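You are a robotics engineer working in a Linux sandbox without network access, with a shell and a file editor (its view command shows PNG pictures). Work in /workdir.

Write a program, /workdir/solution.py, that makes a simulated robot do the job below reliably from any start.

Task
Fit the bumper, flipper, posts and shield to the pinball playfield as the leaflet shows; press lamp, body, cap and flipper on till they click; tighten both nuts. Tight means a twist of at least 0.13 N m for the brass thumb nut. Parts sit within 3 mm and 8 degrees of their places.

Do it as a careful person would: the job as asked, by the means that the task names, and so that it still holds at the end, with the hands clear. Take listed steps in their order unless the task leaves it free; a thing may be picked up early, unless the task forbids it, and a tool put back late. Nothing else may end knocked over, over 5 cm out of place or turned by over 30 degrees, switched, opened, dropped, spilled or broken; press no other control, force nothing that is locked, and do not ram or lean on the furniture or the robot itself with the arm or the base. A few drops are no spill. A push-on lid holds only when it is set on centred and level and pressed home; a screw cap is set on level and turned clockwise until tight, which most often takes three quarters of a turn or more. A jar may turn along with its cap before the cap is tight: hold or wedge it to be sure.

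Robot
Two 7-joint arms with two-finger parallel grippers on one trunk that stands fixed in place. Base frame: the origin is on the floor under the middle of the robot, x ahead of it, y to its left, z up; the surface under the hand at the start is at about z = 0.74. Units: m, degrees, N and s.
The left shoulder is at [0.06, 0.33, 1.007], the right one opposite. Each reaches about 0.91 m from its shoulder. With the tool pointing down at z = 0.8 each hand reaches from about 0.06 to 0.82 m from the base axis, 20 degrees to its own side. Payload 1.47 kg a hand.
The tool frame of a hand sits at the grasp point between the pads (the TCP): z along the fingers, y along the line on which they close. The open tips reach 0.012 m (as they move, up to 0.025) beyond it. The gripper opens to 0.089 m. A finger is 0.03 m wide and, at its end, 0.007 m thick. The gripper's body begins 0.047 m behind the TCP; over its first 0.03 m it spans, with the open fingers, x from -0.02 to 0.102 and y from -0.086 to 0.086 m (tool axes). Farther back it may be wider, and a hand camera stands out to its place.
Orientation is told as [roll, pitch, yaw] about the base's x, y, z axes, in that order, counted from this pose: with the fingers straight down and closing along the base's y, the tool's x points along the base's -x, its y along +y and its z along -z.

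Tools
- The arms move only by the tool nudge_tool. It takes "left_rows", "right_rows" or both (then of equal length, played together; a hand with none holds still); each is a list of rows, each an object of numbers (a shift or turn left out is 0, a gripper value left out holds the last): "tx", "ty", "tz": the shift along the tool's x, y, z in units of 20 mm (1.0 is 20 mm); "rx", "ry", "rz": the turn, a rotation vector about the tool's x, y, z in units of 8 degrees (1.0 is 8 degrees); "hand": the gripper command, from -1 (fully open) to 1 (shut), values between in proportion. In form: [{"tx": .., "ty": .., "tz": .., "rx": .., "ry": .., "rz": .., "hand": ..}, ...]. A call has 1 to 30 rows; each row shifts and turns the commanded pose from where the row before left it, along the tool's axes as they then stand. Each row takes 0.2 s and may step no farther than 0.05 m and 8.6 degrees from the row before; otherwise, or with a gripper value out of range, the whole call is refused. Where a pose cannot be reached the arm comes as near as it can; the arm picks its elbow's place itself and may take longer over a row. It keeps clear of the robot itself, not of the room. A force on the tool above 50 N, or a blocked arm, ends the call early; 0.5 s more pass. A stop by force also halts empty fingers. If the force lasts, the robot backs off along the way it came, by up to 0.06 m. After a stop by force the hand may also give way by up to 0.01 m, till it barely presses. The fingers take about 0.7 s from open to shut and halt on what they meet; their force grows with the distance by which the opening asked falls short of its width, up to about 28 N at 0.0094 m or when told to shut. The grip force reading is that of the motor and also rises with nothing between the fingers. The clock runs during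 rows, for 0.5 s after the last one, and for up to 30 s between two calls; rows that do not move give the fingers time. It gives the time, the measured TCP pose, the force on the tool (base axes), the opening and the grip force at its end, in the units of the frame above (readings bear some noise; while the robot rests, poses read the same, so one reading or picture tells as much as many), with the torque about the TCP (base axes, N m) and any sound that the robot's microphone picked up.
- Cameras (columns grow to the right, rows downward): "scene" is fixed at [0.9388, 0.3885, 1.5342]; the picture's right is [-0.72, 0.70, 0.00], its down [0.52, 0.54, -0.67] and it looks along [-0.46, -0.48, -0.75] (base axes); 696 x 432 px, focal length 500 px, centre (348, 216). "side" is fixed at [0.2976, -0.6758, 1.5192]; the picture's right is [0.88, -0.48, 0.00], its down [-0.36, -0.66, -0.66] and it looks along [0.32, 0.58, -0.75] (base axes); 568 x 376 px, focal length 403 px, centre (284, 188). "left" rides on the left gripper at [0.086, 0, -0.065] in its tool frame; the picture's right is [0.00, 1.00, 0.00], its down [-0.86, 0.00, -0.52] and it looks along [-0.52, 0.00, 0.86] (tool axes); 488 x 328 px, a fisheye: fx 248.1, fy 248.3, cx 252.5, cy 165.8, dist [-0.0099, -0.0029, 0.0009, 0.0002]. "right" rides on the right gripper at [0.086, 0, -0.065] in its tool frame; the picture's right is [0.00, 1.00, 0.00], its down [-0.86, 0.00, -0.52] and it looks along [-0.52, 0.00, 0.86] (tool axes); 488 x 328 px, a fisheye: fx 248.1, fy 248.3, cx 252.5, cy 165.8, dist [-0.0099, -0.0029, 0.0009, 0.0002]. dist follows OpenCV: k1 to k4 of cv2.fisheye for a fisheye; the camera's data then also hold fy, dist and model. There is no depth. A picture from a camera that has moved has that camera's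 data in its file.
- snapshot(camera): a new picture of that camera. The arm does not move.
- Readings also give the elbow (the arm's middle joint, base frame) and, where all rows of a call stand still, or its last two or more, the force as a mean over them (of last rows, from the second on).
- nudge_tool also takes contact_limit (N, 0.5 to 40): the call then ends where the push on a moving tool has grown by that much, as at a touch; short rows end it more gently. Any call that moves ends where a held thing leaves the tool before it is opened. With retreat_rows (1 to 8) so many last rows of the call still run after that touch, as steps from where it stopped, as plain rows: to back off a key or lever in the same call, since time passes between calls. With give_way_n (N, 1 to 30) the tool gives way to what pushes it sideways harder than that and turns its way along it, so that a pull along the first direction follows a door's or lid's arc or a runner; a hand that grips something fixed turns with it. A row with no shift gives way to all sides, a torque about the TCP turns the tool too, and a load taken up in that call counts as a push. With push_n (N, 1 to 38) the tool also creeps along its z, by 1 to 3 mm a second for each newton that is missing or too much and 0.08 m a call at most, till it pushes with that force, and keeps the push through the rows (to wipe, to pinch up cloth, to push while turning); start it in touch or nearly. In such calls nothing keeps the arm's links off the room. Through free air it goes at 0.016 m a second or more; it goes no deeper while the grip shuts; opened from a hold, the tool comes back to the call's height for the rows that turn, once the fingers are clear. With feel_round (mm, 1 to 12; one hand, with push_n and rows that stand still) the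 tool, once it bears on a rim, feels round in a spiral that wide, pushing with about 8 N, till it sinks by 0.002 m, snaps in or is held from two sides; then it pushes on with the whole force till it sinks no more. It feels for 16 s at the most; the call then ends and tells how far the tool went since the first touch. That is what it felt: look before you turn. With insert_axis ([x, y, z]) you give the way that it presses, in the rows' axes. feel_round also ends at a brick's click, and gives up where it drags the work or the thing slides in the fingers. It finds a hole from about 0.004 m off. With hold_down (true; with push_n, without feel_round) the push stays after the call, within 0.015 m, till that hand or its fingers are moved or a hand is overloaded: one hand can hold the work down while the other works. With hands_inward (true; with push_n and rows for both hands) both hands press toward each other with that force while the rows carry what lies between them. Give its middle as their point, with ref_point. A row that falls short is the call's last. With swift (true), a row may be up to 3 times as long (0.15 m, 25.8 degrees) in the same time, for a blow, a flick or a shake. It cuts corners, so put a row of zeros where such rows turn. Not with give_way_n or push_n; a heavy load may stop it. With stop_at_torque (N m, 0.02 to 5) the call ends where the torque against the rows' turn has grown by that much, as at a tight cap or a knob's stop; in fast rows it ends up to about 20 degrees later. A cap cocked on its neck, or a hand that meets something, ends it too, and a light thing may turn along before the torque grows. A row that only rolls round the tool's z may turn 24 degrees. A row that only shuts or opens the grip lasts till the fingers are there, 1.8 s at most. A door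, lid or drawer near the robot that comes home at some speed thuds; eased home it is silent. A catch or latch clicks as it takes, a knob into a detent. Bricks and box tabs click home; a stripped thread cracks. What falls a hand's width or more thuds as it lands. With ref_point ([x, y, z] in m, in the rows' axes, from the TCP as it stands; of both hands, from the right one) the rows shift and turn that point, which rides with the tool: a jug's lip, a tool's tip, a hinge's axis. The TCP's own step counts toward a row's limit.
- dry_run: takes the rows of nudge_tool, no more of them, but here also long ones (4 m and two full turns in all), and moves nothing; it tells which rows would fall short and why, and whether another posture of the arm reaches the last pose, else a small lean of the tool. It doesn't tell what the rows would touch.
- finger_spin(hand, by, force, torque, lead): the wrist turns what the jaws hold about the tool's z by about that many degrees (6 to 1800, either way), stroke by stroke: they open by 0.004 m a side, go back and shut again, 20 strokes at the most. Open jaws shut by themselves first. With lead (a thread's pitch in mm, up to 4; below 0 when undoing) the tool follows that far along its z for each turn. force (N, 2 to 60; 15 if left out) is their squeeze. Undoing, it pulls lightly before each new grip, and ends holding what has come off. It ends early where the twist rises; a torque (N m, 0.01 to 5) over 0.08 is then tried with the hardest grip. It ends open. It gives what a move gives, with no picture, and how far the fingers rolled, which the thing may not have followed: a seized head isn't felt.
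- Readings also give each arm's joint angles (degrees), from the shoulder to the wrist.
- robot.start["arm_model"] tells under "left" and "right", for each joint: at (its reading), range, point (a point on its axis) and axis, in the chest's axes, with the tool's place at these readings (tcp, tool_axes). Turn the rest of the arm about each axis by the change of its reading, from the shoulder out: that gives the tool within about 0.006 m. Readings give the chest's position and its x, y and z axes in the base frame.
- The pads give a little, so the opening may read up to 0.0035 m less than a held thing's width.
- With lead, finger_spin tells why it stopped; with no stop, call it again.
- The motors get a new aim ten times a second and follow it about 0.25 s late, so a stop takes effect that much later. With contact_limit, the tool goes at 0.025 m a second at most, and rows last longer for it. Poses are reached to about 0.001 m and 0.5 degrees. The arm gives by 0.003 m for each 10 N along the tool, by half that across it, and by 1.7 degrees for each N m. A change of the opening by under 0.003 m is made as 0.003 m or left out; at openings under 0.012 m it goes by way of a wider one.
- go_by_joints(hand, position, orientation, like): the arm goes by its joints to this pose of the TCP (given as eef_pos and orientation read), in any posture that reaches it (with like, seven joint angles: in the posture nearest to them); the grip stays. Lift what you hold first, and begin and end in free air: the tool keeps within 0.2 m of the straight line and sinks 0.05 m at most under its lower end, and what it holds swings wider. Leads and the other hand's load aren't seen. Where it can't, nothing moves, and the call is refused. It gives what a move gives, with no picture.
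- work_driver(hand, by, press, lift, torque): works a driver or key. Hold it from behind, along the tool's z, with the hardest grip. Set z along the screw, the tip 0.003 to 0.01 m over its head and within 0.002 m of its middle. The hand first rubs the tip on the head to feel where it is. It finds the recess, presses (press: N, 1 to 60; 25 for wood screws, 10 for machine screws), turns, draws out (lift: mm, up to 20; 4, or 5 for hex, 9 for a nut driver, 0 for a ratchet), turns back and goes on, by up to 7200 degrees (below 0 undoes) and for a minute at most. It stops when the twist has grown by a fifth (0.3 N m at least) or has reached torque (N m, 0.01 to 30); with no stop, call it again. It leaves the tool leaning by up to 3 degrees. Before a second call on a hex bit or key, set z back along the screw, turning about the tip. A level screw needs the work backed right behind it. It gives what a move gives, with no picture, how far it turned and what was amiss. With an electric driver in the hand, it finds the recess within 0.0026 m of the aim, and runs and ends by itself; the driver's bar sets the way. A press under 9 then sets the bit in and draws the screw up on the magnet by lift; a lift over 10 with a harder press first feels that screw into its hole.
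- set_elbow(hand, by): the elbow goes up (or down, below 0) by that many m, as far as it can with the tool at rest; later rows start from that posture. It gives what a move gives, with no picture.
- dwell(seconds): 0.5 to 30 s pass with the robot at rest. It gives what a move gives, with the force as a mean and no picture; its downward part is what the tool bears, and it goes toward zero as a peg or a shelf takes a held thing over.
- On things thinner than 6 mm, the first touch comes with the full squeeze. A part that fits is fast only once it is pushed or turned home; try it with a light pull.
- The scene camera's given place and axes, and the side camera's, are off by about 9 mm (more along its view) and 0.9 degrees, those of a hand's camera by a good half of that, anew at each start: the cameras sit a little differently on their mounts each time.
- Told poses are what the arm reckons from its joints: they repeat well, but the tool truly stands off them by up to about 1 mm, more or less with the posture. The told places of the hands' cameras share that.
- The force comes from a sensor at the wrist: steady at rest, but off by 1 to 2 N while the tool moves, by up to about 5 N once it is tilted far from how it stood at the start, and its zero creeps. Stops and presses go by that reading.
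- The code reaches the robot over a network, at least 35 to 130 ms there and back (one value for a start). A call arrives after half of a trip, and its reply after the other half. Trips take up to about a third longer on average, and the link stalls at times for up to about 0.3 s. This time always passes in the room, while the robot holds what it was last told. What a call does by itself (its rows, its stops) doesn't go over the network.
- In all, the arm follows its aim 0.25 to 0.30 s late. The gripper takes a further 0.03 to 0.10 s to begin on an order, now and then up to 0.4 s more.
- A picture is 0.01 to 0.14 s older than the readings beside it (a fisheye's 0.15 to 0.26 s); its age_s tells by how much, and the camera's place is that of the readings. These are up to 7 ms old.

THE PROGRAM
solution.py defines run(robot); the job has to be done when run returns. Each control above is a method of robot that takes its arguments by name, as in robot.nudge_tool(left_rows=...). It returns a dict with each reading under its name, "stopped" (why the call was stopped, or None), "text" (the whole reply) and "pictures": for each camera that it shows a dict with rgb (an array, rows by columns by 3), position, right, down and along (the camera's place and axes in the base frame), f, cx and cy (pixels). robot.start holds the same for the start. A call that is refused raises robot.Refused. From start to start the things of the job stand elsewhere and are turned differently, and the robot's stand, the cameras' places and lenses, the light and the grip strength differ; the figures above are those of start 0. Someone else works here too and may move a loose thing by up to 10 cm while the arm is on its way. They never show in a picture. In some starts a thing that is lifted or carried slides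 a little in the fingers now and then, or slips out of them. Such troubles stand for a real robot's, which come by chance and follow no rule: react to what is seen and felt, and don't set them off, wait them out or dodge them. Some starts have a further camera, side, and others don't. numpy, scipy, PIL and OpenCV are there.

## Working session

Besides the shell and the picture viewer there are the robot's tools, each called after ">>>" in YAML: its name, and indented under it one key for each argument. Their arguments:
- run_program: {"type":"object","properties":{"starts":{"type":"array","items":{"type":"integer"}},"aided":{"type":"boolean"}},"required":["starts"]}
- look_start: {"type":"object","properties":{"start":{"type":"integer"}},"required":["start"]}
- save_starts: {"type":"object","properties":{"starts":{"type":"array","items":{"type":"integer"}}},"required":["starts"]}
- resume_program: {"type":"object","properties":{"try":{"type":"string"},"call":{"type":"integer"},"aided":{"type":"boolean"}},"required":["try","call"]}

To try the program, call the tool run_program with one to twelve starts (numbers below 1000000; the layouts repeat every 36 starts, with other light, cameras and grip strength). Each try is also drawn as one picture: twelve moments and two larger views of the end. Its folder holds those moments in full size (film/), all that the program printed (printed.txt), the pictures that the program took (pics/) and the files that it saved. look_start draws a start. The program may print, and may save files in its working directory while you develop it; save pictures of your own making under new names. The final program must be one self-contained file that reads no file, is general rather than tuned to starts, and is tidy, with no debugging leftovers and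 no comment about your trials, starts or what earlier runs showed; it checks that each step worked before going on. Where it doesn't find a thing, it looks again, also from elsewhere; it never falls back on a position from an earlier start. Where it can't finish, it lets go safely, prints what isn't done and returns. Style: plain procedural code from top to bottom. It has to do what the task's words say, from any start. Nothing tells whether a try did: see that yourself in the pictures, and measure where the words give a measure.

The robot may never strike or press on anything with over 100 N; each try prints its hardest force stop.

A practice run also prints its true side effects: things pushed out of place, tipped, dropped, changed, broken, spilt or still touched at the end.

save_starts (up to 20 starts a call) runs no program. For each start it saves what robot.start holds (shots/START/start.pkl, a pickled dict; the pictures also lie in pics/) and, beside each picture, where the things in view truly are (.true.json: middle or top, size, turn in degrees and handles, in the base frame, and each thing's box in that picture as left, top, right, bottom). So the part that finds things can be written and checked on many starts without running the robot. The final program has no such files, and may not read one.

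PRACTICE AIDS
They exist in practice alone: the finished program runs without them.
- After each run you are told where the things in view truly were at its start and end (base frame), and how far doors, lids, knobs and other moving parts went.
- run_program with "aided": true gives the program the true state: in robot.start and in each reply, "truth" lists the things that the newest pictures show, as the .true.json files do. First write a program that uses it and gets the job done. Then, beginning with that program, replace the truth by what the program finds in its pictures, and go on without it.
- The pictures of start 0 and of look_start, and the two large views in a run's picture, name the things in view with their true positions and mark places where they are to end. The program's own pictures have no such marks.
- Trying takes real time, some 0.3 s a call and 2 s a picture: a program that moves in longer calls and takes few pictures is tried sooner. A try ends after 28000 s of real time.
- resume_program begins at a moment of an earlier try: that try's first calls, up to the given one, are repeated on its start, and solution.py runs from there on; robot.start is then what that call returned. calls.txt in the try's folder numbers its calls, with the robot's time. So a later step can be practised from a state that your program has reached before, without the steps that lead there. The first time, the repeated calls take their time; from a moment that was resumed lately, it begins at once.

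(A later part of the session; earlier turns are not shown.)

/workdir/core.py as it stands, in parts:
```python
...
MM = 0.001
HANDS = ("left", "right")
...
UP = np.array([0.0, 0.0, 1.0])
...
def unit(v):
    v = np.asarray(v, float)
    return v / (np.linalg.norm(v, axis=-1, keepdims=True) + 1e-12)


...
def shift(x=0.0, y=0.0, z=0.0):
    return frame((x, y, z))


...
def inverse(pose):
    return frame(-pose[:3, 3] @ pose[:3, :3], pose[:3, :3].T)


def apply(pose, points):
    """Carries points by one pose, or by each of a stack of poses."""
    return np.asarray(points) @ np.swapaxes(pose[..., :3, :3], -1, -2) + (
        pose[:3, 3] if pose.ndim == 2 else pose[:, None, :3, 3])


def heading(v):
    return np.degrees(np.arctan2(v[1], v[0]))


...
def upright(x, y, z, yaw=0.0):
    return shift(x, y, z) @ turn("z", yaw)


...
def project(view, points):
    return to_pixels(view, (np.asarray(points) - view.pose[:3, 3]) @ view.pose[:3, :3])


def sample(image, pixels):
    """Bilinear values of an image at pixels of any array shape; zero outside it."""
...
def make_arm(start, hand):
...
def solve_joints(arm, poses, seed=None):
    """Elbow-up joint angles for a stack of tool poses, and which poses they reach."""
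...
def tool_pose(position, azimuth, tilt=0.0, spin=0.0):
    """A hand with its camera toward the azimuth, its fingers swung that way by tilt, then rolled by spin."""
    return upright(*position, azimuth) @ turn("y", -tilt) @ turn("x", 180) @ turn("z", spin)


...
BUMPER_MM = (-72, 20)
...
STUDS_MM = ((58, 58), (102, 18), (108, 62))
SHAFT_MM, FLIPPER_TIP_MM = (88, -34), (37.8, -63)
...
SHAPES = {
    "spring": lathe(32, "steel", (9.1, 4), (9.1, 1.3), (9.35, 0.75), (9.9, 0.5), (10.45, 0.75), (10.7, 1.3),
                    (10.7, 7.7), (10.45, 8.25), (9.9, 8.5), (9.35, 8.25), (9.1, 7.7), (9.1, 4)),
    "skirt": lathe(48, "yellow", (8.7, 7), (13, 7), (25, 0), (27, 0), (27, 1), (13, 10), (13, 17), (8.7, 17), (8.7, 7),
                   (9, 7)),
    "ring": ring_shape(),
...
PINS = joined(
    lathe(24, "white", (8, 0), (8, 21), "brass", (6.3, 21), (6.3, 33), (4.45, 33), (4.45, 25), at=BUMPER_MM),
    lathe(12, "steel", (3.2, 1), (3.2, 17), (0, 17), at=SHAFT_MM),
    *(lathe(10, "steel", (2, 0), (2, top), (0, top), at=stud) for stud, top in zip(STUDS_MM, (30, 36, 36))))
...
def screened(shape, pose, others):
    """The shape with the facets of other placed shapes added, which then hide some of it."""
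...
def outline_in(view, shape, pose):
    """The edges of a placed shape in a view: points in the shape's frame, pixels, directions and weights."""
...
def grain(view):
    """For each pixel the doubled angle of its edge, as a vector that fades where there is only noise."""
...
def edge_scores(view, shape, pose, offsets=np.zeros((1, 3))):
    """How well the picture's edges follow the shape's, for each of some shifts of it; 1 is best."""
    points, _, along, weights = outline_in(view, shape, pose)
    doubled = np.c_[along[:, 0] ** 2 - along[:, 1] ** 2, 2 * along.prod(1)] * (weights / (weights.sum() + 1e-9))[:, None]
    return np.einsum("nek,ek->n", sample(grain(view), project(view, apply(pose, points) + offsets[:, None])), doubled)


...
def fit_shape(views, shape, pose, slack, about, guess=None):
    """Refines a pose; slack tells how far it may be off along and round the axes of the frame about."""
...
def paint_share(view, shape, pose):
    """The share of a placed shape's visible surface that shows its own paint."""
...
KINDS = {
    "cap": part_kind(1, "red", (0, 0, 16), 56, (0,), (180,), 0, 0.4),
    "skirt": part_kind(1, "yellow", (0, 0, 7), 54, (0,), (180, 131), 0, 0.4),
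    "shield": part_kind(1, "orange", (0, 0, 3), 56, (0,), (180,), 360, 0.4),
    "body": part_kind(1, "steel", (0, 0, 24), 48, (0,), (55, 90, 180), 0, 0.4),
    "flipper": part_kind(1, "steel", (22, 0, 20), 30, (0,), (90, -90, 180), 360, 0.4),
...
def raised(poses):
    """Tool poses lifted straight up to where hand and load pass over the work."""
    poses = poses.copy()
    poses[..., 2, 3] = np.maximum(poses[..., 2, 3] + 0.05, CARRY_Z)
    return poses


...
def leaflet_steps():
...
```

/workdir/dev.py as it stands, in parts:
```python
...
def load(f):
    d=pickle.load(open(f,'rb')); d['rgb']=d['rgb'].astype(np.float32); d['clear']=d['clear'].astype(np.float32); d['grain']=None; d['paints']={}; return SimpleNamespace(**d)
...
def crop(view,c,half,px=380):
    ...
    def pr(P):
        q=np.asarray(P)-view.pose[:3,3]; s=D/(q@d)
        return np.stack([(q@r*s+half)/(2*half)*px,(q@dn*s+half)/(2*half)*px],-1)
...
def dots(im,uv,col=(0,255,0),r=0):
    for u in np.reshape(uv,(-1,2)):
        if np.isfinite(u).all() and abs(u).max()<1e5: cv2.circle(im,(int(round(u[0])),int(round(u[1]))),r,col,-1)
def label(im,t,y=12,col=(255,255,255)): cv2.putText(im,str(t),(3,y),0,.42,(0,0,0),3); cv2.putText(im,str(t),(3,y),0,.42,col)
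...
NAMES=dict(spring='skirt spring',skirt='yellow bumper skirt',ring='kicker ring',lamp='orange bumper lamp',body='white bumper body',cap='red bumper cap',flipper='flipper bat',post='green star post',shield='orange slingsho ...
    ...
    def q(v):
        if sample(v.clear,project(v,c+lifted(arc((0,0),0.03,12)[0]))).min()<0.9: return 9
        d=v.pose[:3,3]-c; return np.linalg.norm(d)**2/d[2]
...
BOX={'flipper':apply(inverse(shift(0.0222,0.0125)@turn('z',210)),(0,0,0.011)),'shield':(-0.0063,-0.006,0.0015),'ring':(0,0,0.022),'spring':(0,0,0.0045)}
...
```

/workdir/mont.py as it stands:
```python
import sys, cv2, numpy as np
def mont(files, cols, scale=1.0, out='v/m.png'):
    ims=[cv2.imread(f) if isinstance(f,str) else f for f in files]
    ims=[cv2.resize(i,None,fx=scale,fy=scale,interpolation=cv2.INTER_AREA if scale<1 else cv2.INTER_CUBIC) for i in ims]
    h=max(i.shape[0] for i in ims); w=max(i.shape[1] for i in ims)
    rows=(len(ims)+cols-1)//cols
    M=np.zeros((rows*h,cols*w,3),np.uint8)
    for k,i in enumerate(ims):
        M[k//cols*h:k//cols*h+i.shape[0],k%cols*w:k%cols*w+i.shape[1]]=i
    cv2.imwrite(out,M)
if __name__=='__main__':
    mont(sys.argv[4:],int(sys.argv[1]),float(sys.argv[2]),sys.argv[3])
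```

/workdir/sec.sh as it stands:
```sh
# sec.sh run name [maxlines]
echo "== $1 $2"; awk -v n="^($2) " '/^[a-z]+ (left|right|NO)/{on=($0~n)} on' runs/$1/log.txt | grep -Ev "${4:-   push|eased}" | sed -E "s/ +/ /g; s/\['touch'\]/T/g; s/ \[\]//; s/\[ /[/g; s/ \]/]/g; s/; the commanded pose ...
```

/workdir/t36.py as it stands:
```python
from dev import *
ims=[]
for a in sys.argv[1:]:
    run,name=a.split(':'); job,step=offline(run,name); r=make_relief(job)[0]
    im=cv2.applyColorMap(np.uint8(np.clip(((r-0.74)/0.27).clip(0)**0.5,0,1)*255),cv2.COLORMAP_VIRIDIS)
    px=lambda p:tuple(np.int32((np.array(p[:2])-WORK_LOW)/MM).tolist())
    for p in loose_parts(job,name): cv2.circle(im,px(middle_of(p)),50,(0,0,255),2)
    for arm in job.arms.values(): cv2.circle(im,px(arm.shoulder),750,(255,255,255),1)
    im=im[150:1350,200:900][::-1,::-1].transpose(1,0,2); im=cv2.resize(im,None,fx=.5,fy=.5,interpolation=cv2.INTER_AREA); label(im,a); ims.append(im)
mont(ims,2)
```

```bash
cd /workdir && ls shots | wc -l; ls shots/16 shots/16/pics; python3 - <<'E'
import json,glob
t=json.load(open(glob.glob('/workdir/shots/16/pics/*scene.true.json')[0]))
print(type(t)); 
for x in (t if isinstance(t,list) else t['things'])[:30]: print({k:v for k,v in x.items() if k in('name','centre','yaw')})
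E
sh sec.sh 020_start16 nut 70
```

```text
40
shots/16:
pics
start.pkl

shots/16/pics:
000_left.json
000_left.png
000_left.true.json
000_right.json
000_right.png
000_right.true.json
000_scene.json
000_scene.png
000_scene.true.json
000_side.json
000_side.png
000_side.true.json
<class 'dict'>
{'name': 'pinball playfield piece', 'centre': [0.629, 0.06, 0.775], 'yaw': -2.0}
{'name': 'skirt spring', 'centre': [0.589, 0.267, 0.744], 'yaw': 89.0}
{'name': 'yellow bumper skirt', 'centre': [0.456, 0.287, 0.748], 'yaw': -93.0}
{'name': 'kicker ring', 'centre': [0.77, 0.415, 0.753], 'yaw': 130.0}
{'name': 'green star post', 'centre': [0.575, -0.146, 0.752], 'yaw': 155.0}
{'name': 'green star post', 'centre': [0.654, -0.148, 0.752], 'yaw': -110.0}
{'name': 'green star post', 'centre': [0.442, -0.021, 0.752], 'yaw': 141.0}
{'name': 'orange slingshot shield', 'centre': [0.805, -0.097, 0.759], 'yaw': -60.0}
{'name': 'orange bumper lamp', 'centre': [0.414, 0.464, 0.746], 'yaw': -113.0}
{'name': 'white bumper body', 'centre': [0.565, 0.381, 0.755], 'yaw': -169.0}
{'name': 'red bumper cap', 'centre': [0.518, 0.219, 0.75], 'yaw': -158.0}
{'name': 'flipper bat', 'centre': [0.856, -0.214, 0.751], 'yaw': 163.0}
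{'name': 'brass thumb nut', 'centre': [0.708, -0.231, 0.746], 'yaw': 58.0}
{'name': 'brass thumb nut', 'centre': [0.736, -0.148, 0.746], 'yaw': 167.0}
{'name': 'drilled oak block', 'centre': [0.648, 0.38, 0.749], 'yaw': -76.0}
{'name': 'cracked player', 'centre': [0.453, 0.581, 0.75], 'yaw': -76.0}
== 020_start16 nut
nut right direct 4.4 tilts 36 36 t 530.2
 resight 0.54 [-0.8 0.2 -0. 0. 0. 0.]
 board 31 0.46 [0.8 -0.7 -0.2 -0. 0. 0.4]
 inhand 0.71 [0.5 0.1 0.1 -0. 0.2 0.] true [0.9 -0.7 -0.4] tilt 0
 touch [101.9 18. 33.5] F [-0.4 0.4 0.3] op 0.0195 T
 strokes -48 48 8
 stroke 0.17 48 0.08 [102.1 17.4 30.5] F [-4.4 -0.7 4.] op 0.0195
 stroke 0.43 96 0.08 [102.8 15.5 31.] F [1.9 -1. -0.2] op 0.0192
 stroke 0.70 96 0.08 [103.5 14.3 31.] F [0.9 -2.7 0.6] op 0.02
 stroke 0.97 96 0.08 [102.9 15.6 30.5] F [0.9 -1.9 -0.1] op 0.0195
 stroke 1.23 96 0.08 [103.2 15.4 30.6] F [0.8 -2.4 -0.2] op 0.0187
 stroke 1.50 96 0.08 [102.7 14.9 29.9] F [0.1 -2.1 0.] op 0.02
 stroke 1.77 96 0.08 [102.9 16.8 29.] F [-0.1 -1.8 -0.3] op 0.02
 stroke 2.03 96 0.08 [102.7 16.1 30.4] F [0.9 -1.2 -0.2] op 0.0187
 stroke 2.30 96 0.08 [102.5 16.5 30.] F [-0.3 -3. 0.6] op 0.0195
 stroke 2.57 96 0.08 [103. 15.8 28.8] F [0.1 -1.9 -0.5] op 0.02
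 stroke 2.83 96 0.08 [103.4 15.4 29.2] F [1.4 -2.1 -0.5] op 0.0192
 stroke 3.10 96 0.08 [103.4 15.1 28.9] F [0.1 -2.8 -0.5] op 0.0195
 stroke 3.37 96 0.08 [103. 15.2 28.1] F [0.3 -2.7 -0.2] op 0.02
 stroke 3.63 96 0.08 [102.5 15.1 28.3] F [-0.2 -2.6 -0.1] op 0.0192
 stroke 3.90 96 0.08 [102.7 15.7 28.1] F [0. -2. -0.8] op 0.0195
 stroke 4.17 96 0.08 [102.7 15.4 27.4] F [1.6 -1.9 -0.3] op 0.02
 stroke 4.43 96 0.08 [101.8 15.7 27.5] F [-1.2 -3.2 0.5] op 0.0192
 stroke 4.70 96 0.08 [102.9 14.9 27.2] F [0.9 -1.2 -0.6] op 0.0195
 stroke 4.97 96 0.08 [102.7 15.9 26.8] F [2. -1.2 -0.3] op 0.02
 stroke 5.23 96 0.08 [102.1 16. 26.6] F [-0.5 -1.8 -0.2] op 0.0192
 stroke 5.50 96 0.08 [101.8 15. 27.] F [-1.2 -1.7 -0.2] op 0.0195
 stroke 5.77 96 0.08 [103.6 15.1 27.] F [1.1 -1.5 -0.2] op 0.02
 !! 492 ['stopped in row 12 (right hand): the torque grew by the amount asked
 stroke 6.03 96 0.08 [103.7 14.8 27.] F [-0.6 -0.2 0.] op 0.0192 ['stopped in row 12 (right hand): the torque grew by the amount asked
 !! 498 ['stopped in row 3 (right hand): the torque grew by the amount asked
 stroke 6.03 6 0.2 [102.1 17.5 26.9] F [0.6 -0.2 0.3] op 0.02 ['stopped in row 3 (right hand): the torque grew by the amount asked
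 stroke 6.03 45 0.3 [103.2 16.8 26.5] F [2.1 -0.6 -0.6] op 0.0192
 stroke 6.03 45 0.3 [103.4 15.7 26.4] F [2.5 -0.9 -0.3] op 0.0192
 tight 0.2 turns 6.03
 board 51 0.63 [-4.6 -0.8 -0.2 -0. 0. -2.8]
 seated 0.62 true [1.2 -0.5 -1.3] tilt 0
nut left direct 6.2 tilts 45 45 t 801.3
 resight 0.91 [0.8 0.2 0. -0. 0. 0.]
 board 247 0.82 [0.4 -2.1 -0.2 -0. 0. 0.1]
 inhand 0.87 [0. -0.2 0.2 -0. 0.1 0.] true [-0.1 0.8 -0.2] tilt 1
 touch [107.9 62.4 33.4] F [0. -0.3 0.] op 0.02 T
 strokes -104 48 8
 stroke 0.17 48 0.08 [106.7 61.7 31.3] F [-3.8 -1.2 0.3] op 0.02
 !! 539 ['stopped in row 9 (left hand): the torque grew by the amount asked
 stroke 0.33 60 0.08 [108. 57. 31.] F [0.6 -0.9 1.2] op 0.0192 ['stopped in row 9 (left hand): the torque grew by the amount asked
 !! 545 ['stopped in row 9 (left hand): the torque grew by the amount asked
 stroke 0.50 59 0.08 [108.2 58.6 30.8] F [1.2 -1. 2.1] op 0.02 ['stopped in row 9 (left hand): the torque grew by the amount asked
 !! 551 ['stopped in row 9 (left hand): the torque grew by the amount asked
 stroke 0.67 59 0.08 [108.4 57.2 30.7] F [1. -0.6 0.8] op 0.0192 ['stopped in row 9 (left hand): the torque grew by the amount asked
 !! 557 ['stopped in row 8 (left hand): the torque grew by the amount asked
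 stroke 0.83 57 0.08 [108.6 62.2 31.] F [1.6 2.4 1.2] op 0.0195 ['stopped in row 8 (left hand): the torque grew by the amount asked
 !! 563 ['stopped in row 9 (left hand): the torque grew by the amount asked
 stroke 1.00 60 0.08 [108.8 59.1 30.5] F [1.2 -0.2 1.2] op 0.0192 ['stopped in row 9 (left hand): the torque grew by the amount asked
 !! 569 ['stopped in row 10 (left hand): the torque grew by the amount asked
 stroke 1.17 61 0.08 [108.7 55.7 31.5] F [1.7 -1.2 1.6] op 0.0195 ['stopped in row 10 (left hand): the torque grew by the amount asked
 !! 575 ['stopped in row 8 (left hand): the torque grew by the amount asked
 stroke 1.34 47 0.08 [109.1 59.2 31.] F [1.9 1.4 0.7] op 0.0195 ['stopped in row 8 (left hand): the torque grew by the amount asked
 !! 581 ['stopped in row 9 (left hand): the torque grew by the amount asked
 stroke 1.50 59 0.08 [108.7 56.6 30.8] F [0.8 0.2 0.6] op 0.0195 ['stopped in row 9 (left hand): the torque grew by the amount asked
 !! 587 ['stopped in row 7 (left hand): the torque grew by the amount asked
 stroke 1.67 52 0.08 [108.3 60.5 30.5] F [2.1 2.8 0.9] op 0.0187 ['stopped in row 7 (left hand): the torque grew by the amount asked
 !! 593 ['stopped in row 10 (left hand): the torque grew by the amount asked
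 stroke 1.84 61 0.08 [107.6 56.2 30.6] F [-0.4 -1.2 0.5] op 0.0192 ['stopped in row 10 (left hand): the torque grew by the amount asked
 !! 599 ['stopped in row 10 (left hand): the torque grew by the amount asked
 stroke 2.01 62 0.08 [108.1 62. 30.2] F [0.3 -0.1 0.5] op 0.0192 ['stopped in row 10 (left hand): the torque grew by the amount asked
 !! 605 ['stopped in row 9 (left hand): the torque grew by the amount asked
 stroke 2.18 57 0.08 [109.2 57.1 29.5] F [1.1 0. 1.7] op 0.0195 ['stopped in row 9 (left hand): the torque grew by the amount asked
 !! 611 ['stopped in row 9 (left hand): the torque grew by the amount asked
 stroke 2.34 57 0.08 [108.4 59.4 30.3] F [2.3 0.4 1.4] op 0.0195 ['stopped in row 9 (left hand): the torque grew by the amount asked
```

```bash
cd /workdir && cat > t43.py <<'E'
from dev import *
import json
for s in range(36):
    st=pickle.load(open(f'shots/{s}/start.pkl','rb')); T=json.load(open(f'shots/{s}/pics/000_scene.true.json'))['things']
    b=[t for t in T if 'playfield' in t['name']][0]; B=upright(*b['centre'][:2],0.774,b['yaw'])
    arms=[make_arm(st,h) for h in HANDS]; out=[]
    P=[apply(B,np.array((*p,z))*MM) for p,z in((STUDS_MM[1],38),(STUDS_MM[2],38),(BUMPER_MM,60),(SHAFT_MM,10))]+[np.array(t['centre']) for t in T if 'nut' in t['name']]
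    for p in P:
        best=99
        for arm in arms:
            tilts=np.array((0,10,20,28.5,36,45,57)); o=unit((p-arm.shoulder)*(1,1,0))
            t=np.array([tool_pose(p+0.008*o,heading(o),k)@shift(z=-0.02) for k in tilts]); q,ok=solve_joints(arm,np.concatenate([t,raised(t)])); ok=ok.reshape(2,-1).all(0)&(q[:7,3]>5)
            if ok.any(): best=min(best,tilts[ok.argmax()])
        out.append(best)
    print(s,b['centre'][:2],b['yaw'],'studs',*out[:2],'bumper',out[2],'shaft',out[3],'nuts',*out[4:])
E
python3 t43.py; grep -h "^nut " runs/018_start*/log.txt runs/020_start*/log.txt | awk '{print $3,$6}' | sort | uniq -c; python3 t36.py 020_start16:nut
```

```text
0 [0.619, -0.082] -98.0 studs 0.0 0.0 bumper 0.0 shaft 0.0 nuts 0.0 0.0
1 [0.684, 0.064] -82.0 studs 10.0 20.0 bumper 0.0 shaft 0.0 nuts 28.5 0.0
2 [0.666, -0.028] -90.0 studs 0.0 0.0 bumper 0.0 shaft 0.0 nuts 0.0 0.0
3 [0.508, 0.243] -15.0 studs 0.0 0.0 bumper 0.0 shaft 0.0 nuts 0.0 0.0
4 [0.539, 0.176] 101.0 studs 0.0 0.0 bumper 0.0 shaft 0.0 nuts 0.0 0.0
5 [0.598, -0.087] -104.0 studs 0.0 0.0 bumper 0.0 shaft 0.0 nuts 0.0 0.0
6 [0.621, -0.053] -84.0 studs 0.0 0.0 bumper 0.0 shaft 0.0 nuts 0.0 20.0
7 [0.672, -0.077] -93.0 studs 0.0 0.0 bumper 10.0 shaft 0.0 nuts 20.0 0.0
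8 [0.621, -0.129] -103.0 studs 0.0 0.0 bumper 0.0 shaft 0.0 nuts 0.0 0.0
9 [0.653, 0.054] -7.0 studs 20.0 10.0 bumper 0.0 shaft 20.0 nuts 0.0 0.0
10 [0.632, 0.075] -103.0 studs 0.0 0.0 bumper 0.0 shaft 0.0 nuts 0.0 0.0
11 [0.612, 0.112] 6.0 studs 0.0 0.0 bumper 0.0 shaft 0.0 nuts 0.0 20.0
12 [0.65, -0.058] -102.0 studs 0.0 0.0 bumper 10.0 shaft 0.0 nuts 0.0 10.0
13 [0.675, -0.056] -96.0 studs 0.0 0.0 bumper 10.0 shaft 0.0 nuts 20.0 0.0
14 [0.632, -0.111] -102.0 studs 0.0 0.0 bumper 0.0 shaft 0.0 nuts 0.0 0.0
15 [0.636, 0.003] -92.0 studs 0.0 0.0 bumper 0.0 shaft 0.0 nuts 36.0 0.0
16 [0.629, 0.06] -2.0 studs 10.0 10.0 bumper 0.0 shaft 10.0 nuts 0.0 10.0
17 [0.641, 0.004] 93.0 studs 0.0 0.0 bumper 0.0 shaft 0.0 nuts 0.0 0.0
18 [0.654, 0.068] -100.0 studs 0.0 0.0 bumper 0.0 shaft 0.0 nuts 0.0 10.0
19 [0.604, -0.04] -108.0 studs 0.0 0.0 bumper 0.0 shaft 0.0 nuts 0.0 0.0
20 [0.638, -0.018] -88.0 studs 0.0 0.0 bumper 0.0 shaft 0.0 nuts 0.0 36.0
21 [0.652, 0.128] -78.0 studs 10.0 10.0 bumper 0.0 shaft 0.0 nuts 20.0 10.0
22 [0.579, 0.037] 159.0 studs 0.0 0.0 bumper 0.0 shaft 0.0 nuts 0.0 0.0
23 [0.642, -0.139] -98.0 studs 0.0 0.0 bumper 0.0 shaft 0.0 nuts 0.0 0.0
24 [0.675, 0.054] 92.0 studs 0.0 0.0 bumper 0.0 shaft 0.0 nuts 28.5 0.0
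25 [0.672, -0.131] 75.0 studs 0.0 0.0 bumper 0.0 shaft 10.0 nuts 0.0 0.0
26 [0.678, -0.088] -99.0 studs 0.0 0.0 bumper 10.0 shaft 0.0 nuts 0.0 0.0
27 [0.624, -0.142] -81.0 studs 0.0 0.0 bumper 0.0 shaft 0.0 nuts 0.0 0.0
28 [0.716, -0.041] -86.0 studs 10.0 20.0 bumper 10.0 shaft 0.0 nuts 0.0 0.0
29 [0.571, 0.191] -80.0 studs 0.0 0.0 bumper 0.0 shaft 0.0 nuts 20.0 0.0
30 [0.639, 0.042] -91.0 studs 0.0 0.0 bumper 0.0 shaft 0.0 nuts 0.0 0.0
31 [0.521, 0.388] -47.0 studs 0.0 0.0 bumper 0.0 shaft 0.0 nuts 10.0 0.0
32 [0.634, -0.01] 173.0 studs 0.0 0.0 bumper 10.0 shaft 0.0 nuts 0.0 0.0
33 [0.698, 0.113] -79.0 studs 10.0 20.0 bumper 0.0 shaft 0.0 nuts 0.0 20.0
34 [0.603, 0.201] -81.0 studs 0.0 0.0 bumper 0.0 shaft 0.0 nuts 0.0 0.0
35 [0.724, -0.036] -103.0 studs 0.0 10.0 bumper 20.0 shaft 0.0 nuts 0.0 0.0
     28 direct 0
      6 direct 10
      5 direct 20
      4 direct 29
      3 direct 36
     11 direct 45
```

View /workdir/v/m.png

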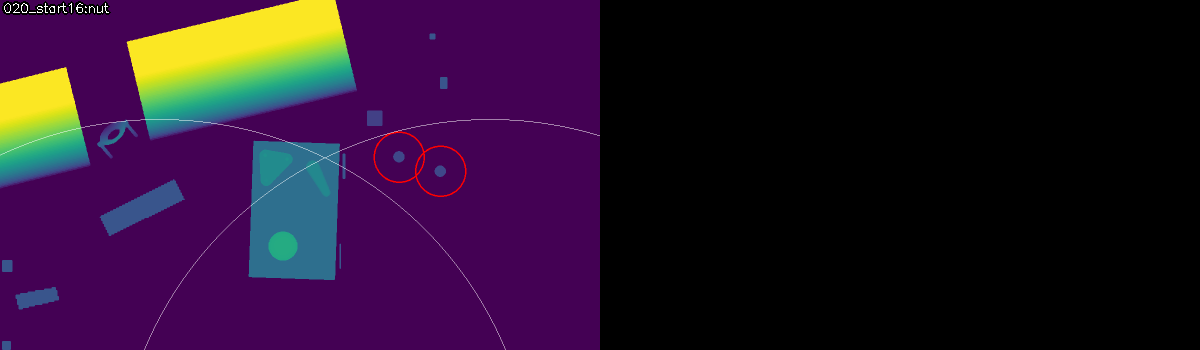

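```bash
cd /workdir && cat > t44.py <<'E'
from dev import *
import collections
R=collections.defaultdict(lambda:([],[]))
S=leaflet_steps()
def like(v,name,pose,others):
    shape=screened(SHAPES[name],pose,others); w=0.3 if name=='ring' else 0.8
    _,p=fit_shape([v],shape,pose,(0.5,0.5,0.5,1,1,1.5),pose)
    e=edge_scores(v,shape,p)[0]; ps=paint_share(v,shape,p); return e*(1-w*(1-ps)),e,ps
for d in sys.argv[1:]:
    for f in sorted(glob.glob(f'{d}/*_post.pkl')):
        v=load(f); B=v.board
        def there(s):
            c=apply(B@s.seat,BOX.get(s.name,(0,0,SHAPES[s.name].points[:,2].max()/2)))
            return any(t['name']==NAMES[s.name] and np.linalg.norm(t['centre']-c)<(0.012 if s.name in('flipper','shield') else 0.003) for t in v.truth)
        i=min((k for k in range(13) if S[k].name==v.name),key=lambda k:np.linalg.norm((B@S[k].seat-v.part)[:3,3]))
        for k in (i,i+1):
            if k>12 or k>i and np.linalg.norm((S[k].seat-S[i].seat)[:2,3])>0.11: continue
            others=[(PINS,B)]+[(SHAPES[s.name],B@s.seat) for s in S[:k]]
            if k>i and there(S[k]): continue
            R[S[k].name][0 if k==i else 1].append((*np.round(like(v,S[k].name,B@S[k].seat,others),2).tolist(),d.split('start')[1]+('' if k>i or there(S[k]) else '?')))
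for n,(p,q) in R.items(): print(n,'POS',np.median([x[0] for x in p]),sorted(p)[:5],'\n    NEG',sorted(q)[-3:])
E
python3 t44.py runs/018_* runs/020_*
```

```text
spring POS 0.545 [(0.44, 0.48, 0.89, '14'), (0.45, 0.5, 0.89, '24'), (0.47, 0.49, 0.97, '13'), (0.48, 0.5, 0.94, '17'), (0.48, 0.51, 0.93, '5')] 
    NEG []
skirt POS 0.82 [(0.76, 0.78, 0.96, '6'), (0.76, 0.83, 0.89, '18'), (0.78, 0.78, 0.99, '25'), (0.78, 0.79, 0.99, '23'), (0.8, 0.81, 0.99, '5')] 
    NEG [(0.03, 0.14, 0.01, '5'), (0.04, 0.18, 0.0, '23'), (0.04, 0.18, 0.0, '7')]
ring POS 0.495 [(0.23, 0.25, 0.72, '21'), (0.24, 0.26, 0.73, '20'), (0.27, 0.3, 0.75, '15?'), (0.31, 0.33, 0.84, '1'), (0.41, 0.43, 0.84, '22')] 
    NEG [(0.22, 0.29, 0.18, '14'), (0.25, 0.32, 0.23, '25'), (0.27, 0.35, 0.19, '23')]
lamp POS 0.36 [(-0.01, -0.06, 0.02, '21?'), (0.02, 0.1, 0.0, '15?'), (0.12, 0.34, 0.2, '7'), (0.14, 0.34, 0.27, '5'), (0.19, 0.34, 0.45, '6')] 
    NEG [(0.11, 0.54, 0.0, '1'), (0.18, 0.53, 0.18, '18'), (0.18, 0.92, 0.0, '4')]
body POS 0.84 [(0.72, 0.87, 0.79, '18'), (0.77, 0.81, 0.95, '23?'), (0.81, 0.81, 1.0, '5'), (0.81, 0.82, 0.98, '25'), (0.81, 0.86, 0.93, '10')] 
    NEG [(0.03, 0.08, 0.24, '5'), (0.04, 0.1, 0.27, '22'), (0.05, 0.14, 0.23, '9')]
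cap POS 0.85 [(0.27, 0.4, 0.6, '21?'), (0.79, 0.8, 0.98, '17'), (0.82, 0.83, 0.98, '15'), (0.82, 0.84, 0.97, '23?'), (0.83, 0.85, 0.98, '16')] 
    NEG [(0.09, 0.27, 0.15, '12'), (0.09, 0.28, 0.16, '25'), (0.1, 0.31, 0.17, '15')]
flipper POS 0.85 [(0.74, 0.77, 0.95, '14'), (0.75, 0.82, 0.89, '10'), (0.82, 0.88, 0.92, '23?'), (0.83, 0.84, 0.97, '13'), (0.83, 0.86, 0.95, '7')] 
    NEG []
post POS 0.62 [(0.52, 0.58, 0.86, '12'), (0.52, 0.64, 0.77, '20'), (0.53, 0.57, 0.91, '12'), (0.55, 0.6, 0.89, '10'), (0.55, 0.6, 0.9, '12')] 
    NEG [(0.09, 0.42, 0.02, '21'), (0.1, 0.44, 0.04, '9'), (0.11, 0.48, 0.04, '4')]
shield POS 0.78 [(0.01, 0.03, 0.34, '24?'), (0.76, 0.81, 0.92, '15'), (0.76, 0.82, 0.91, '14'), (0.76, 0.82, 0.91, '20'), (0.77, 0.82, 0.92, '5')] 
    NEG [(0.05, 0.23, 0.0, '10'), (0.05, 0.24, 0.0, '25'), (0.06, 0.28, 0.0, '22')]
nut POS 0.6 [(-0.04, -0.08, 0.4, '11?'), (0.0, 0.0, 0.0, '10?'), (0.01, 0.06, 0.0, '13?'), (0.01, 0.07, 0.0, '16?'), (0.02, 0.08, 0.01, '1?')] 
    NEG [(0.04, 0.22, 0.0, '1'), (0.04, 0.22, 0.0, '21'), (0.08, 0.4, 0.0, '16')]
```

```bash
cd /workdir && cat > t45.py <<'E'
from dev import *
ims=[]
for a in sys.argv[1:]:
    d,n=a.split(':')
    for f in sorted(glob.glob(f'runs/{d}/*_{n}_post.pkl'))[:1]:
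        v=load(f); c=apply(v.part,KINDS[n].middle); im,pr=crop(v,c,0.05 if n in('ring','shield') else 0.025,300); dots(im,pr(apply(v.part,outline_in(v,SHAPES[n],v.part)[0])),(255,0,255)); label(im,a); ims.append(im)
        print(a,[(((t['centre']-v.part[:3,3])*1e3).round(),t['tilt']) for t in v.truth if t['name']==NAMES[n]])
mont(ims,4)
E
python3 t45.py 020_start21:ring 020_start20:ring 018_start1:ring 020_start15:ring 018_start7:lamp 018_start5:lamp 018_start6:lamp 018_start11:nut
```

```text
020_start21:ring [(array([-3., -1., 22.]), 7)]
020_start20:ring [(array([-2.,  1., 22.]), 7)]
018_start1:ring [(array([-2., -1., 21.]), 7)]
020_start15:ring [(array([-9.,  5., 28.]), 49)]
018_start7:lamp [(array([-0.,  0., 14.]), 0)]
018_start5:lamp [(array([ 1., -1., 13.]), 0)]
018_start6:lamp [(array([ 0., -1., 12.]), 0)]
018_start11:nut [(array([-9., -4.,  5.]), 0), (array([  93., -426.,  -59.]), 0)]
```

View /workdir/v/m.png

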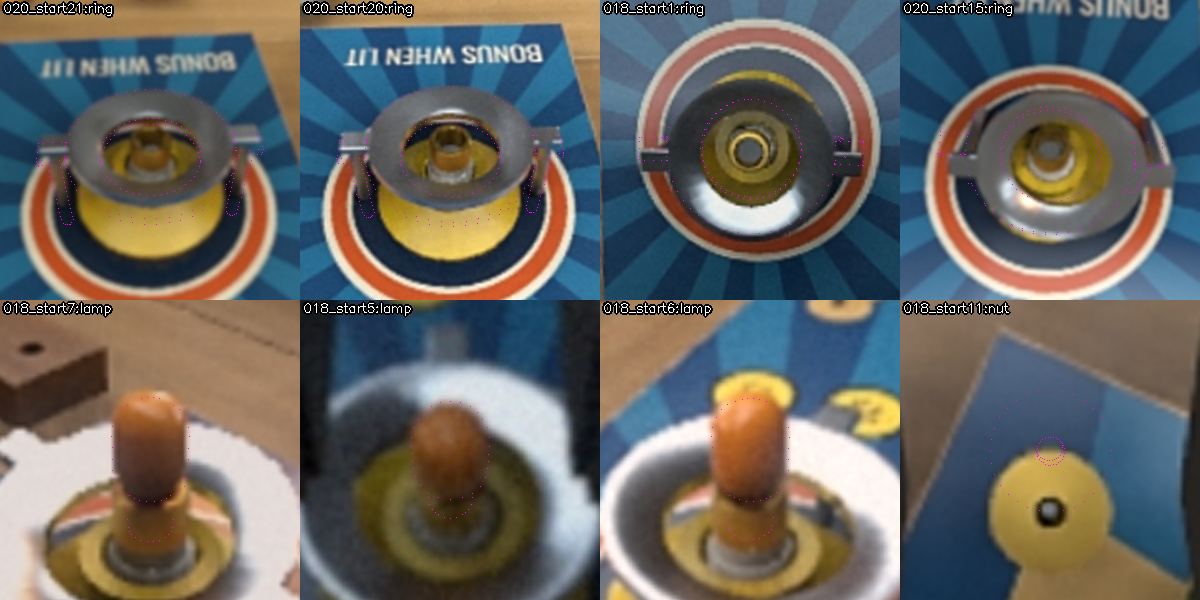

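```bash
cd /workdir && cat > t46.py <<'E'
from dev import *
for d in sys.argv[2:]:
    out=[]
    for f in sorted(glob.glob(f'{d}/*_post.pkl')+glob.glob(f'{d}/*_hov.pkl')):
        v=SimpleNamespace(**pickle.load(open(f,'rb'))); s=[s for s in leaflet_steps() if s.name==sys.argv[1]][0]
        for t in v.truth:
            if t['name']==NAMES[s.name]:
                c=apply(inverse(v.board@s.seat),t['centre'])*1e3
                if np.hypot(*c[:2])<15: out.append((v.name[:2]+f[-8:-7].replace('_','h'),t['tilt'],c.round(1)))
    print(d[5:],*[f'{a}:{b}' for a,b,c in out[:8]],'... last',*(out[-1] if out else ''))
E
python3 t46.py ring runs/015_* runs/018_* runs/020_*; ls runs/020_start21 | grep -v pkl | grep -v "\.pk$"
```

```text
015_start0 rih:1 rip:7 lah:7 lap:7 boh:7 bop:7 cah:7 cap:7 ... last nup 7 [ 0.1 -2.2 22.5]
015_start3 rih:0 rip:0 lah:0 lap:7 boh:7 bop:7 cah:7 cap:7 ... last nup 7 [ 0.8 -1.3 22.4]
018_start1 rih:0 rip:7 lah:7 lap:7 boh:7 bop:7 cah:7 cap:7 ... last nuh 7 [ 0.5 -0.7 21.9]
018_start10 rih:1 rip:0 lah:0 lap:5 boh:5 bop:5 cah:6 cah:7 ... last nuh 7 [ 0.4 -1.5 22.5]
018_start11 rih:0 rip:7 boh:7 bop:7 cah:7 cap:7 flh:7 flp:7 ... last nup 7 [-9.  -4.6 22. ]
018_start12 rih:4 rip:7 lah:7 lap:3 boh:3 bop:3 cah:3 cap:3 ... last nup 7 [-0.3  1.9 22.4]
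018_start13 rih:1 rip:7 boh:7 bop:7 cah:7 cap:7 flh:7 flp:7 ... last nuh 7 [-0.4  1.7 21.8]
018_start2 rih:1 rip:3 lah:3 lap:3 boh:3 bop:3 cah:3 cap:4 ... last nuh 7 [-1.5 -3.2 22.2]
018_start4 rih:1 rip:3 lah:3 lap:7 boh:7 bop:7 cah:7 cah:7 ... last nup 7 [-0.4 -1.3 21.9]
018_start5 rih:2 rip:0 lah:0 lap:0 boh:0 bop:0 cah:0 cap:0 ... last nup 0 [ 0.1 -0.2 22.4]
018_start6 rih:0 rip:7 lah:7 lap:3 boh:3 bop:4 cah:4 cap:4 ... last nup 7 [ 1.6 -1.  21.3]
018_start7 rih:0 rip:0 lah:0 lap:7 boh:7 bop:7 flh:7 flp:7 ... last nup 7 [ 0.9 -1.8 22.1]
018_start8 ... last
018_start9 rih:1 rip:7 lah:7 lap:6 boh:6 bop:6 cah:6 cap:7 ... last nup 7 [-7.2 -1.5 22. ]
020_start14 rih:1 rip:0 lah:0 lap:0 boh:0 bop:0 cah:0 cap:0 ... last nup 0 [-0.4 -0.6 22.2]
020_start15 rih:1 rip:49 lah:49 lah:56 lap:57 boh:57 boh:57 boh:57 ... last boh 57 [ 0.1 -6.9 26.4]
020_start16 ... last
020_start17 rih:2 rip:7 lah:7 lap:7 boh:7 bop:7 cah:7 cap:7 ... last nup 7 [-0.4  2.3 21.7]
020_start18 rih:0 rip:0 boh:0 bop:0 cah:0 cap:0 flh:0 flp:0 ... last nup 0 [-0.3  0.2 22.3]
020_start19 rih:0 rip:7 boh:7 bop:7 cah:7 cap:7 flh:7 flp:7 ... last nup 7 [ 0.2  0.8 21.4]
020_start20 rih:1 rip:7 lah:7 lap:0 boh:0 bop:0 cah:0 cap:0 ... last nup 0 [-0.1  0.1 22.2]
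020_start21 rih:2 rip:7 lah:7 lap:3 boh:3 boh:7 boh:7 boh:7 ... last nup 7 [-0.1 -1.4 21.6]
020_start22 rih:2 rip:7 lah:7 lap:5 boh:5 bop:6 cah:6 cap:7 ... last nup 7 [-3.  4. 22.]
020_start23 rih:12 rih:10 rih:11 ... last rih 11 [  3.  -10.6  50.8]
020_start24 ... last
020_start25 rih:0 rip:0 lah:0 lap:0 boh:0 bop:0 cah:0 cap:7 ... last nup 7 [-0.7  1.  22.3]
calls.txt
film
film.png
log.txt
pics
printed.txt
solution.py
```

```bash
cd /workdir && cat > t47.py <<'E'
from dev import *
ims=[]; S=leaflet_steps()
for f in sorted(glob.glob(f'runs/0[12][80]_*/*_lamp_post.pkl'))[:18]:
    v=load(f); B=v.board; pose=B@S[3].seat; sh=screened(SHAPES['lamp'],pose,[(PINS,B)]+[(SHAPES[s.name],B@s.seat) for s in S[:3]])
    c=apply(pose,(0,0,0.016)); im,pr=crop(v,c,0.016,200); dots(im,pr(apply(pose,outline_in(v,sh,pose)[0])),(0,255,0),1)
    hsv=cv2.cvtColor(sample(v.rgb,project(v,c+0.003*UP))[None,None],cv2.COLOR_RGB2HSV)[0,0]
    label(im,f'{f[5:16]} {edge_scores(v,sh,pose)[0]:.2f} {paint_share(v,sh,pose):.2f}'); label(im,hsv.round(2),26); ims.append(im)
mont(ims,6)
E
python3 t47.py
```

```text
(no output)
```

View /workdir/v/m.png

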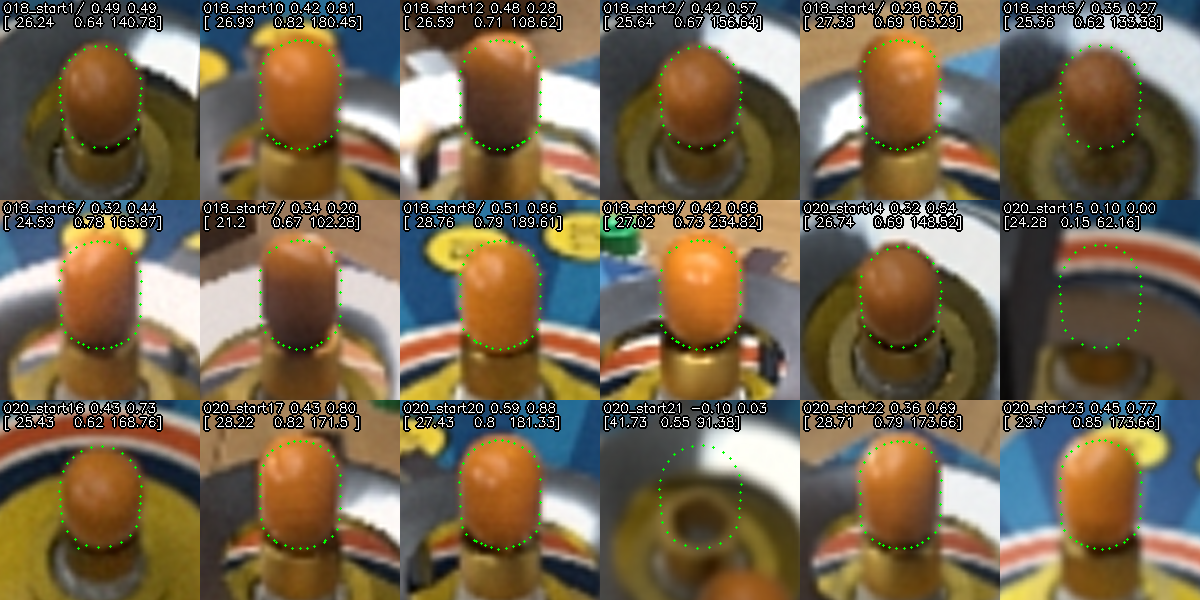

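```bash
cd /workdir && python3 - <<'E'
from dev import *
S=leaflet_steps()
v=load(glob.glob('runs/018_start7/*_lamp_post.pkl')[0]); B=v.board; pose=B@S[3].seat; sh=screened(SHAPES['lamp'],pose,[(PINS,B)]+[(SHAPES[s.name],B@s.seat) for s in S[:3]])
P,px,al,w=outline_in(v,sh,pose); g=sample(grain(v),px); d=np.c_[al[:,0]**2-al[:,1]**2,2*al.prod(1)]
print(np.c_[P*1e3,px,w,(g*d).sum(1),np.linalg.norm(g,axis=1),sample(v.clear,px)].round(1)[::2])
E
```

```text
[[  1.2  -3.8   9.2 254.7 146.8   2.   -0.2   0.5   1. ]
 [  3.2  -2.3   9.2 250.6 146.4   2.1   0.3   0.3   1. ]
 [  4.   -0.    9.2 246.8 147.5   1.7   0.9   0.9   1. ]
 [  5.1   3.7  11.7 240.9 152.8   2.   -0.5   0.9   1. ]
 [ -2.   -6.   11.7 261.4 151.    2.4   0.5   0.5   1. ]
 [  6.3  -0.   11.7 243.8 149.2   2.8  -0.    1.    1. ]
 [ -5.1  -3.7  21.  262.5 168.2   2.    0.2   0.9   1. ]
 [  0.    5.4  23.5 244.8 174.5   2.4   0.1   0.4   1. ]
 [ -5.2  -1.7  23.5 260.  173.3   2.    0.1   0.1   1. ]
 [ -1.9   2.6  25.3 250.6 176.6   1.7  -0.2   0.4   1. ]
 [ -3.    1.   25.3 254.  176.3   1.6   0.4   0.6   1. ]
 [  4.5  -0.7   9.8 247.  147.4   1.5   0.9   0.9   1. ]
 [  5.7  -0.9  11.1 245.7 148.1   1.5   0.6   0.9   1. ]
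 [ -4.5  -4.5  12.9 262.5 155.5   3.3   1.    1.    1. ]
 [ -4.5  -4.5  15.2 262.6 158.8   3.3   1.    1.    1. ]
 [ -4.5  -4.5  17.5 262.7 162.1   3.4   1.    1.    1. ]
 [ -4.5  -4.5  19.8 262.8 165.5   3.5   1.    1.    1. ]]
```

```bash
cd /workdir && grep -n "refused" runs/0[12]*/log.txt | sed -E "s/ +/ /g" | cut -c1-260 | awk -F: 'c[$1]++<3'; echo; grep -h '!!' runs/0[12][058]*/log.txt | sed -E 's/^ *!! [0-9]+ //; s/[0-9.]+/N/g' | sort | uniq -c | sort -rn | cut -c1-200 | head -20; sh sec.sh 020_start23 ring 40
```

```text
runs/015_start0/log.txt:36: refused [ 44.6 37.7 -1.2 80.5 -39.6 43.9 -105.3] [ 33. 29. -2. 90. -17. 46. 51.]
runs/015_start0/log.txt:44: refused [ 5. 15.2 0.6 104.7 -0.1 60.1 35.6] [ 2. 53. 8. 78. 84. 87. -131.]
runs/015_start3/log.txt:47: refused [-28.5 -8.5 0.3 133.4 0.1 55.2 141.1] [ -25. 42. 3. 96. 46. 122. -150.]
runs/018_start11/log.txt:167: refused [ 29.6 45.1 3.8 64.9 5.1 51.4 -22.4] [-48. -32. -0. 126. 0. 86. -3.] it found no way there; nothing moved
runs/018_start11/log.txt:194: refused [-48.6 -32.3 0.6 126.2 0.4 86. -3.2] [ 32. 46. 1. 64. 8. 52. -23.] it found no way there; nothing moved
runs/018_start12/log.txt:46: refused [ 60.5 13.7 -25.1 154.1 -12.6 -51.7 9.5] [ 38. 49. -2. 56. -25. 74. -89.] it found no way there; nothing moved
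runs/018_start12/log.txt:47: refused [ 60.5 13.7 -25.1 154.1 -12.6 -51.7 9.5] [ 37. -23. -0. 119. 0. 84. -89.] it found no way there; nothing moved
runs/018_start13/log.txt:34: refused [ 54.9 37.4 -0.4 79.3 -40.8 54.5 -92.4] [ 33. 42. -2. 70. -15. 53. 45.] it found no way there; nothing moved
runs/018_start2/log.txt:41: refused [ 0.4 4.1 -0.1 119.3 -0.2 56.7 90.8] [ -4. 52. 9. 80. 86. 84. -132.] it found no way there; nothing moved
runs/018_start4/log.txt:3: refused [-48.2 -32.3 0.4 126.3 0.2 85.9 -3. ] [ 46. 43. -0. 66. 0. 65. -90.] it found no way there; nothing moved
runs/018_start4/log.txt:139: refused [25.4 55.2 0.5 43.6 19.8 79.2 93.7] [ 12. 23. -1. 92. -12. 80. -36.] it found no way there; nothing moved
runs/018_start6/log.txt:41: refused [ 52.8 10.7 -32. 135.5 33.5 -8.7 -19.6] [ 31. 29. -1. 87. -9. 54. -139.] it found no way there; nothing moved
runs/018_start6/log.txt:141: refused [ 6.1 56.8 0. 43.5 13.5 64.7 136.8] [ 24. 48. -2. 55. -18. 83. -71.] it found no way there; nothing moved
runs/018_start6/log.txt:142: refused [ 6.1 56.8 0. 43.5 13.5 64.7 136.8] [ 23. -23. -0. 119. -0. 84. -71.] it found no way there; nothing moved
runs/018_start7/log.txt:36: refused [39.4 37.1 -1. 86.9 -7.7 20.6 12.2] [ 31. 38. -1. 77. -14. 49. -139.] it found no way there; nothing moved
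runs/020_start14/log.txt:47: refused [ 9.3 18.4 -1.6 100.2 0.5 61.3 -1.1] [ 5. 62. 9. 63. 82. 88. -125.] it found no way there; nothing moved
runs/020_start16/log.txt:38: refused [-20.1 -13.3 -1.8 138. -0.6 55.4 50. ] [ -7. 44. 6. 94. 73. 100. -139.] it found no way there; nothing moved
runs/020_start17/log.txt:46: refused [ 57.4 27.6 -0.7 101.2 -137. 16.7 144.1] [ 36. 49. -2. 53. -20. 92. -57.] it found no way there; nothing moved
runs/020_start23/log.txt:36: refused [ 14.9 53.9 0.9 49.5 -9. 58.2 -156. ] [ 45. 30. -14. 118. -6. -26. 114.] it found no way there; nothing moved
runs/020_start23/log.txt:37: refused [ 14.9 53.9 0.9 49.5 -9. 58.2 -156. ] [ 33. -23. -0. 119. -0. 84. 114.] it found no way there; nothing moved
runs/020_start23/log.txt:66: refused [ 37.5 -22.9 1.7 119.2 0.8 83.7 84.3] [ 15. 63. -1. 32. -5. 69. -166.] it found no way there; nothing moved
runs/020_start24/log.txt:40: refused [ 41.6 33.3 -74.5 109.7 -118.6 -33.6 -41.1] [ 35. 33. -2. 84. -15. 47. 45.] it found no way there; nothing moved
runs/020_start24/log.txt:41: refused [ 41.6 33.3 -74.5 109.7 -118.6 -33.6 -41.1] [ 34. -23. 0. 119. -0. 84. 45.] it found no way there; nothing moved
runs/020_start24/log.txt:42: refused [ 41.6 33.3 -74.5 109.7 -118.6 -33.6 -41.1] [-18. -23. 0. 119. -0. 84. -41.] it found no way there; nothing moved

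    217 ['stopped in row N (right hand): the torque grew by the amount asked; the commanded pose is now the measured one']
     57 ['stopped in row N (left hand): the torque grew by the amount asked; the commanded pose is now the measured one']
     53 ['stopped in row N (right hand): the torque grew by the amount asked; the commanded pose is now the measured on']
     11 ['stopped in row N (left hand): the held thing left the tool; the commanded pose is now the measured one']
     10 ['stopped in row N (right hand): the held thing left the tool; the commanded pose is now the measured one']
      3 ['stopped in row N (left hand): the arm was blocked (hand on something outside); the commanded pose is now the m']
      1 ['stopped in row N (left hand): the arm was blocked; the commanded pose is now the measured one']
      1 ['heard: thud, thud, thud, thud', 'stopped (left hand): the held thing left the tool; the commanded pose is now the measured one']
      1 ['heard: thud, thud, thud']
      1 ['heard: thud']
      1 ['heard: thud', 'stopped in row N (right hand): the held thing left the tool; the commanded pose is now the measured one']
      1 ['heard: thud', 'stopped (left hand): the held thing left the tool; the commanded pose is now the measured one']
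== 020_start23 ring
ring left direct 8.7 tilts 20 59 t 184.1
 resight 0.41 [0.6 -0.6 0.9 -0.2 -0.1 -0.1]
 refused [14.9 53.9 0.9 49.5 -9. 58.2 -156.] [45. 30. -14. 118. -6. -26. 114.] it found no way there; nothing moved
 refused [14.9 53.9 0.9 49.5 -9. 58.2 -156.] [33. -23. -0. 119. -0. 84. 114.] it found no way there; nothing moved
 board 273 0.81 [0.5 -0.2 0.1 -0. -0. 0.2]
 inhand 0.14 [0.4 -0.3 0.1 1.1 12.2 -1.3] true [-1.3 5.5 -2.4] tilt 12
 touch [-71.9 20.8 4.] F [1.2 -0.7 0.5] op 0.0065 T
 shove [-71.8 19.5 3.6] F [-0.4 0. 4.8] op 0.0065
 feel [-73.2 20. 1.] F [0.9 0.2 5.3] op 0.0065 ['the left tool went since the first touch: [-0.0008, -0.0008, -0.0031]']
 touch [-74.6 19.7 2.4] F [0.5 -0.5 0.5] op 0.0059 T
 shove [-74.5 19.7 1.9] F [0.1 -0.4 4.4] op 0.0059
 feel [-73.2 18.1 1.5] F [1.1 -2.7 5.8] op 0.0059 ['the left tool went since the first touch: [-0.0024, -0.0019, -0.0008]']
 touch [-73.6 18.2 2.] F [0.6 -1. 0.6] op 0.0059 T
 board 217 0.88 [0.5 -0.2 0.2 -0.1 -0. -0.]
 inhand 0.2 [2.2 -5.3 -3.2 0.6 -3.9 0.7] true [-3. 4.9 -2.8] tilt 10
 touch [-72.7 20.2 0.6] F [0.7 -1.1 0.7] op 0.0059 T
 shove [-72.6 20.3 0.6] F [-0.6 -0.8 5.6] op 0.0059
 feel [-70. 18.5 0.4] F [-0.6 -0.2 5.9] op 0.0056 ['the left tool went since the first touch: [-0.0019, -0.0014, -0.0004]']
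 touch [-70.7 18.7 0.8] F [0.3 -0.8 0.5] op 0.0056 T
 shove [-70.5 17.9 0.6] F [0.3 -1.4 5.7] op 0.0056
 feel [-73.6 20.4 0.5] F [-1. -1. 6.] op 0.0056 ['the left tool went since the first touch: [0.0024, 0.0012, -0.0001]']
 touch [-74.4 20.3 0.5] F [0.7 -0.7 0.1] op 0.0056 T
 board 258 0.9 [-0. -0.1 -0.1 -0.1 -0.1 -0.1]
 inhand 0.15 [0.2 -0.1 0.1 0.6 -0.5 1.3] true [-4.4 10.2 -0.8] tilt 11
 touch [-72.5 20.2 1.2] F [0.4 -0.8 0.5] op 0.0056 T
 shove [-72.4 20.1 1.1] F [-0.7 -0.8 5.5] op 0.0056
 feel [-73. 20.3 0.7] F [0. -2.3 6.2] op 0.0053 ['the left tool went since the first touch: [-0.0007, -0.0003, -0.0007]']
 touch [-73.3 20. 1.5] F [0.5 -1.1 0.4] op 0.0053 T
 shove [-73.4 19.7 1.4] F [0.3 -1.1 5.6] op 0.0053
 feel [-75. 19.8 -0.] F [0.1 -2. 5.6] op 0.0047 ['the left tool went since the first touch: [-0.0003, 0.0003, -0.0015]']
 touch [-74.4 20. 1.9] F [0.3 -1.4 0.4] op 0.004 T
 LOST 0.004
 refused [37.5 -22.9 1.7 119.2 0.8 83.7 84.3] [15. 63. -1. 32. -5. 69. -166.] it found no way there; nothing moved
 !! 192 ['heard: thud, thud, thud, thud', 'stopped (left hand): the held thing left the tool
 !! 193 ['heard: thud, thud, thud']
 !! 194 ['heard: thud']
 found ring 0.42 [0.744 -0.051 0.782] 0
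 found ring 0.24 [0.911 0.163 0.774] 36
ring NO PLAN
FAILED ring
```

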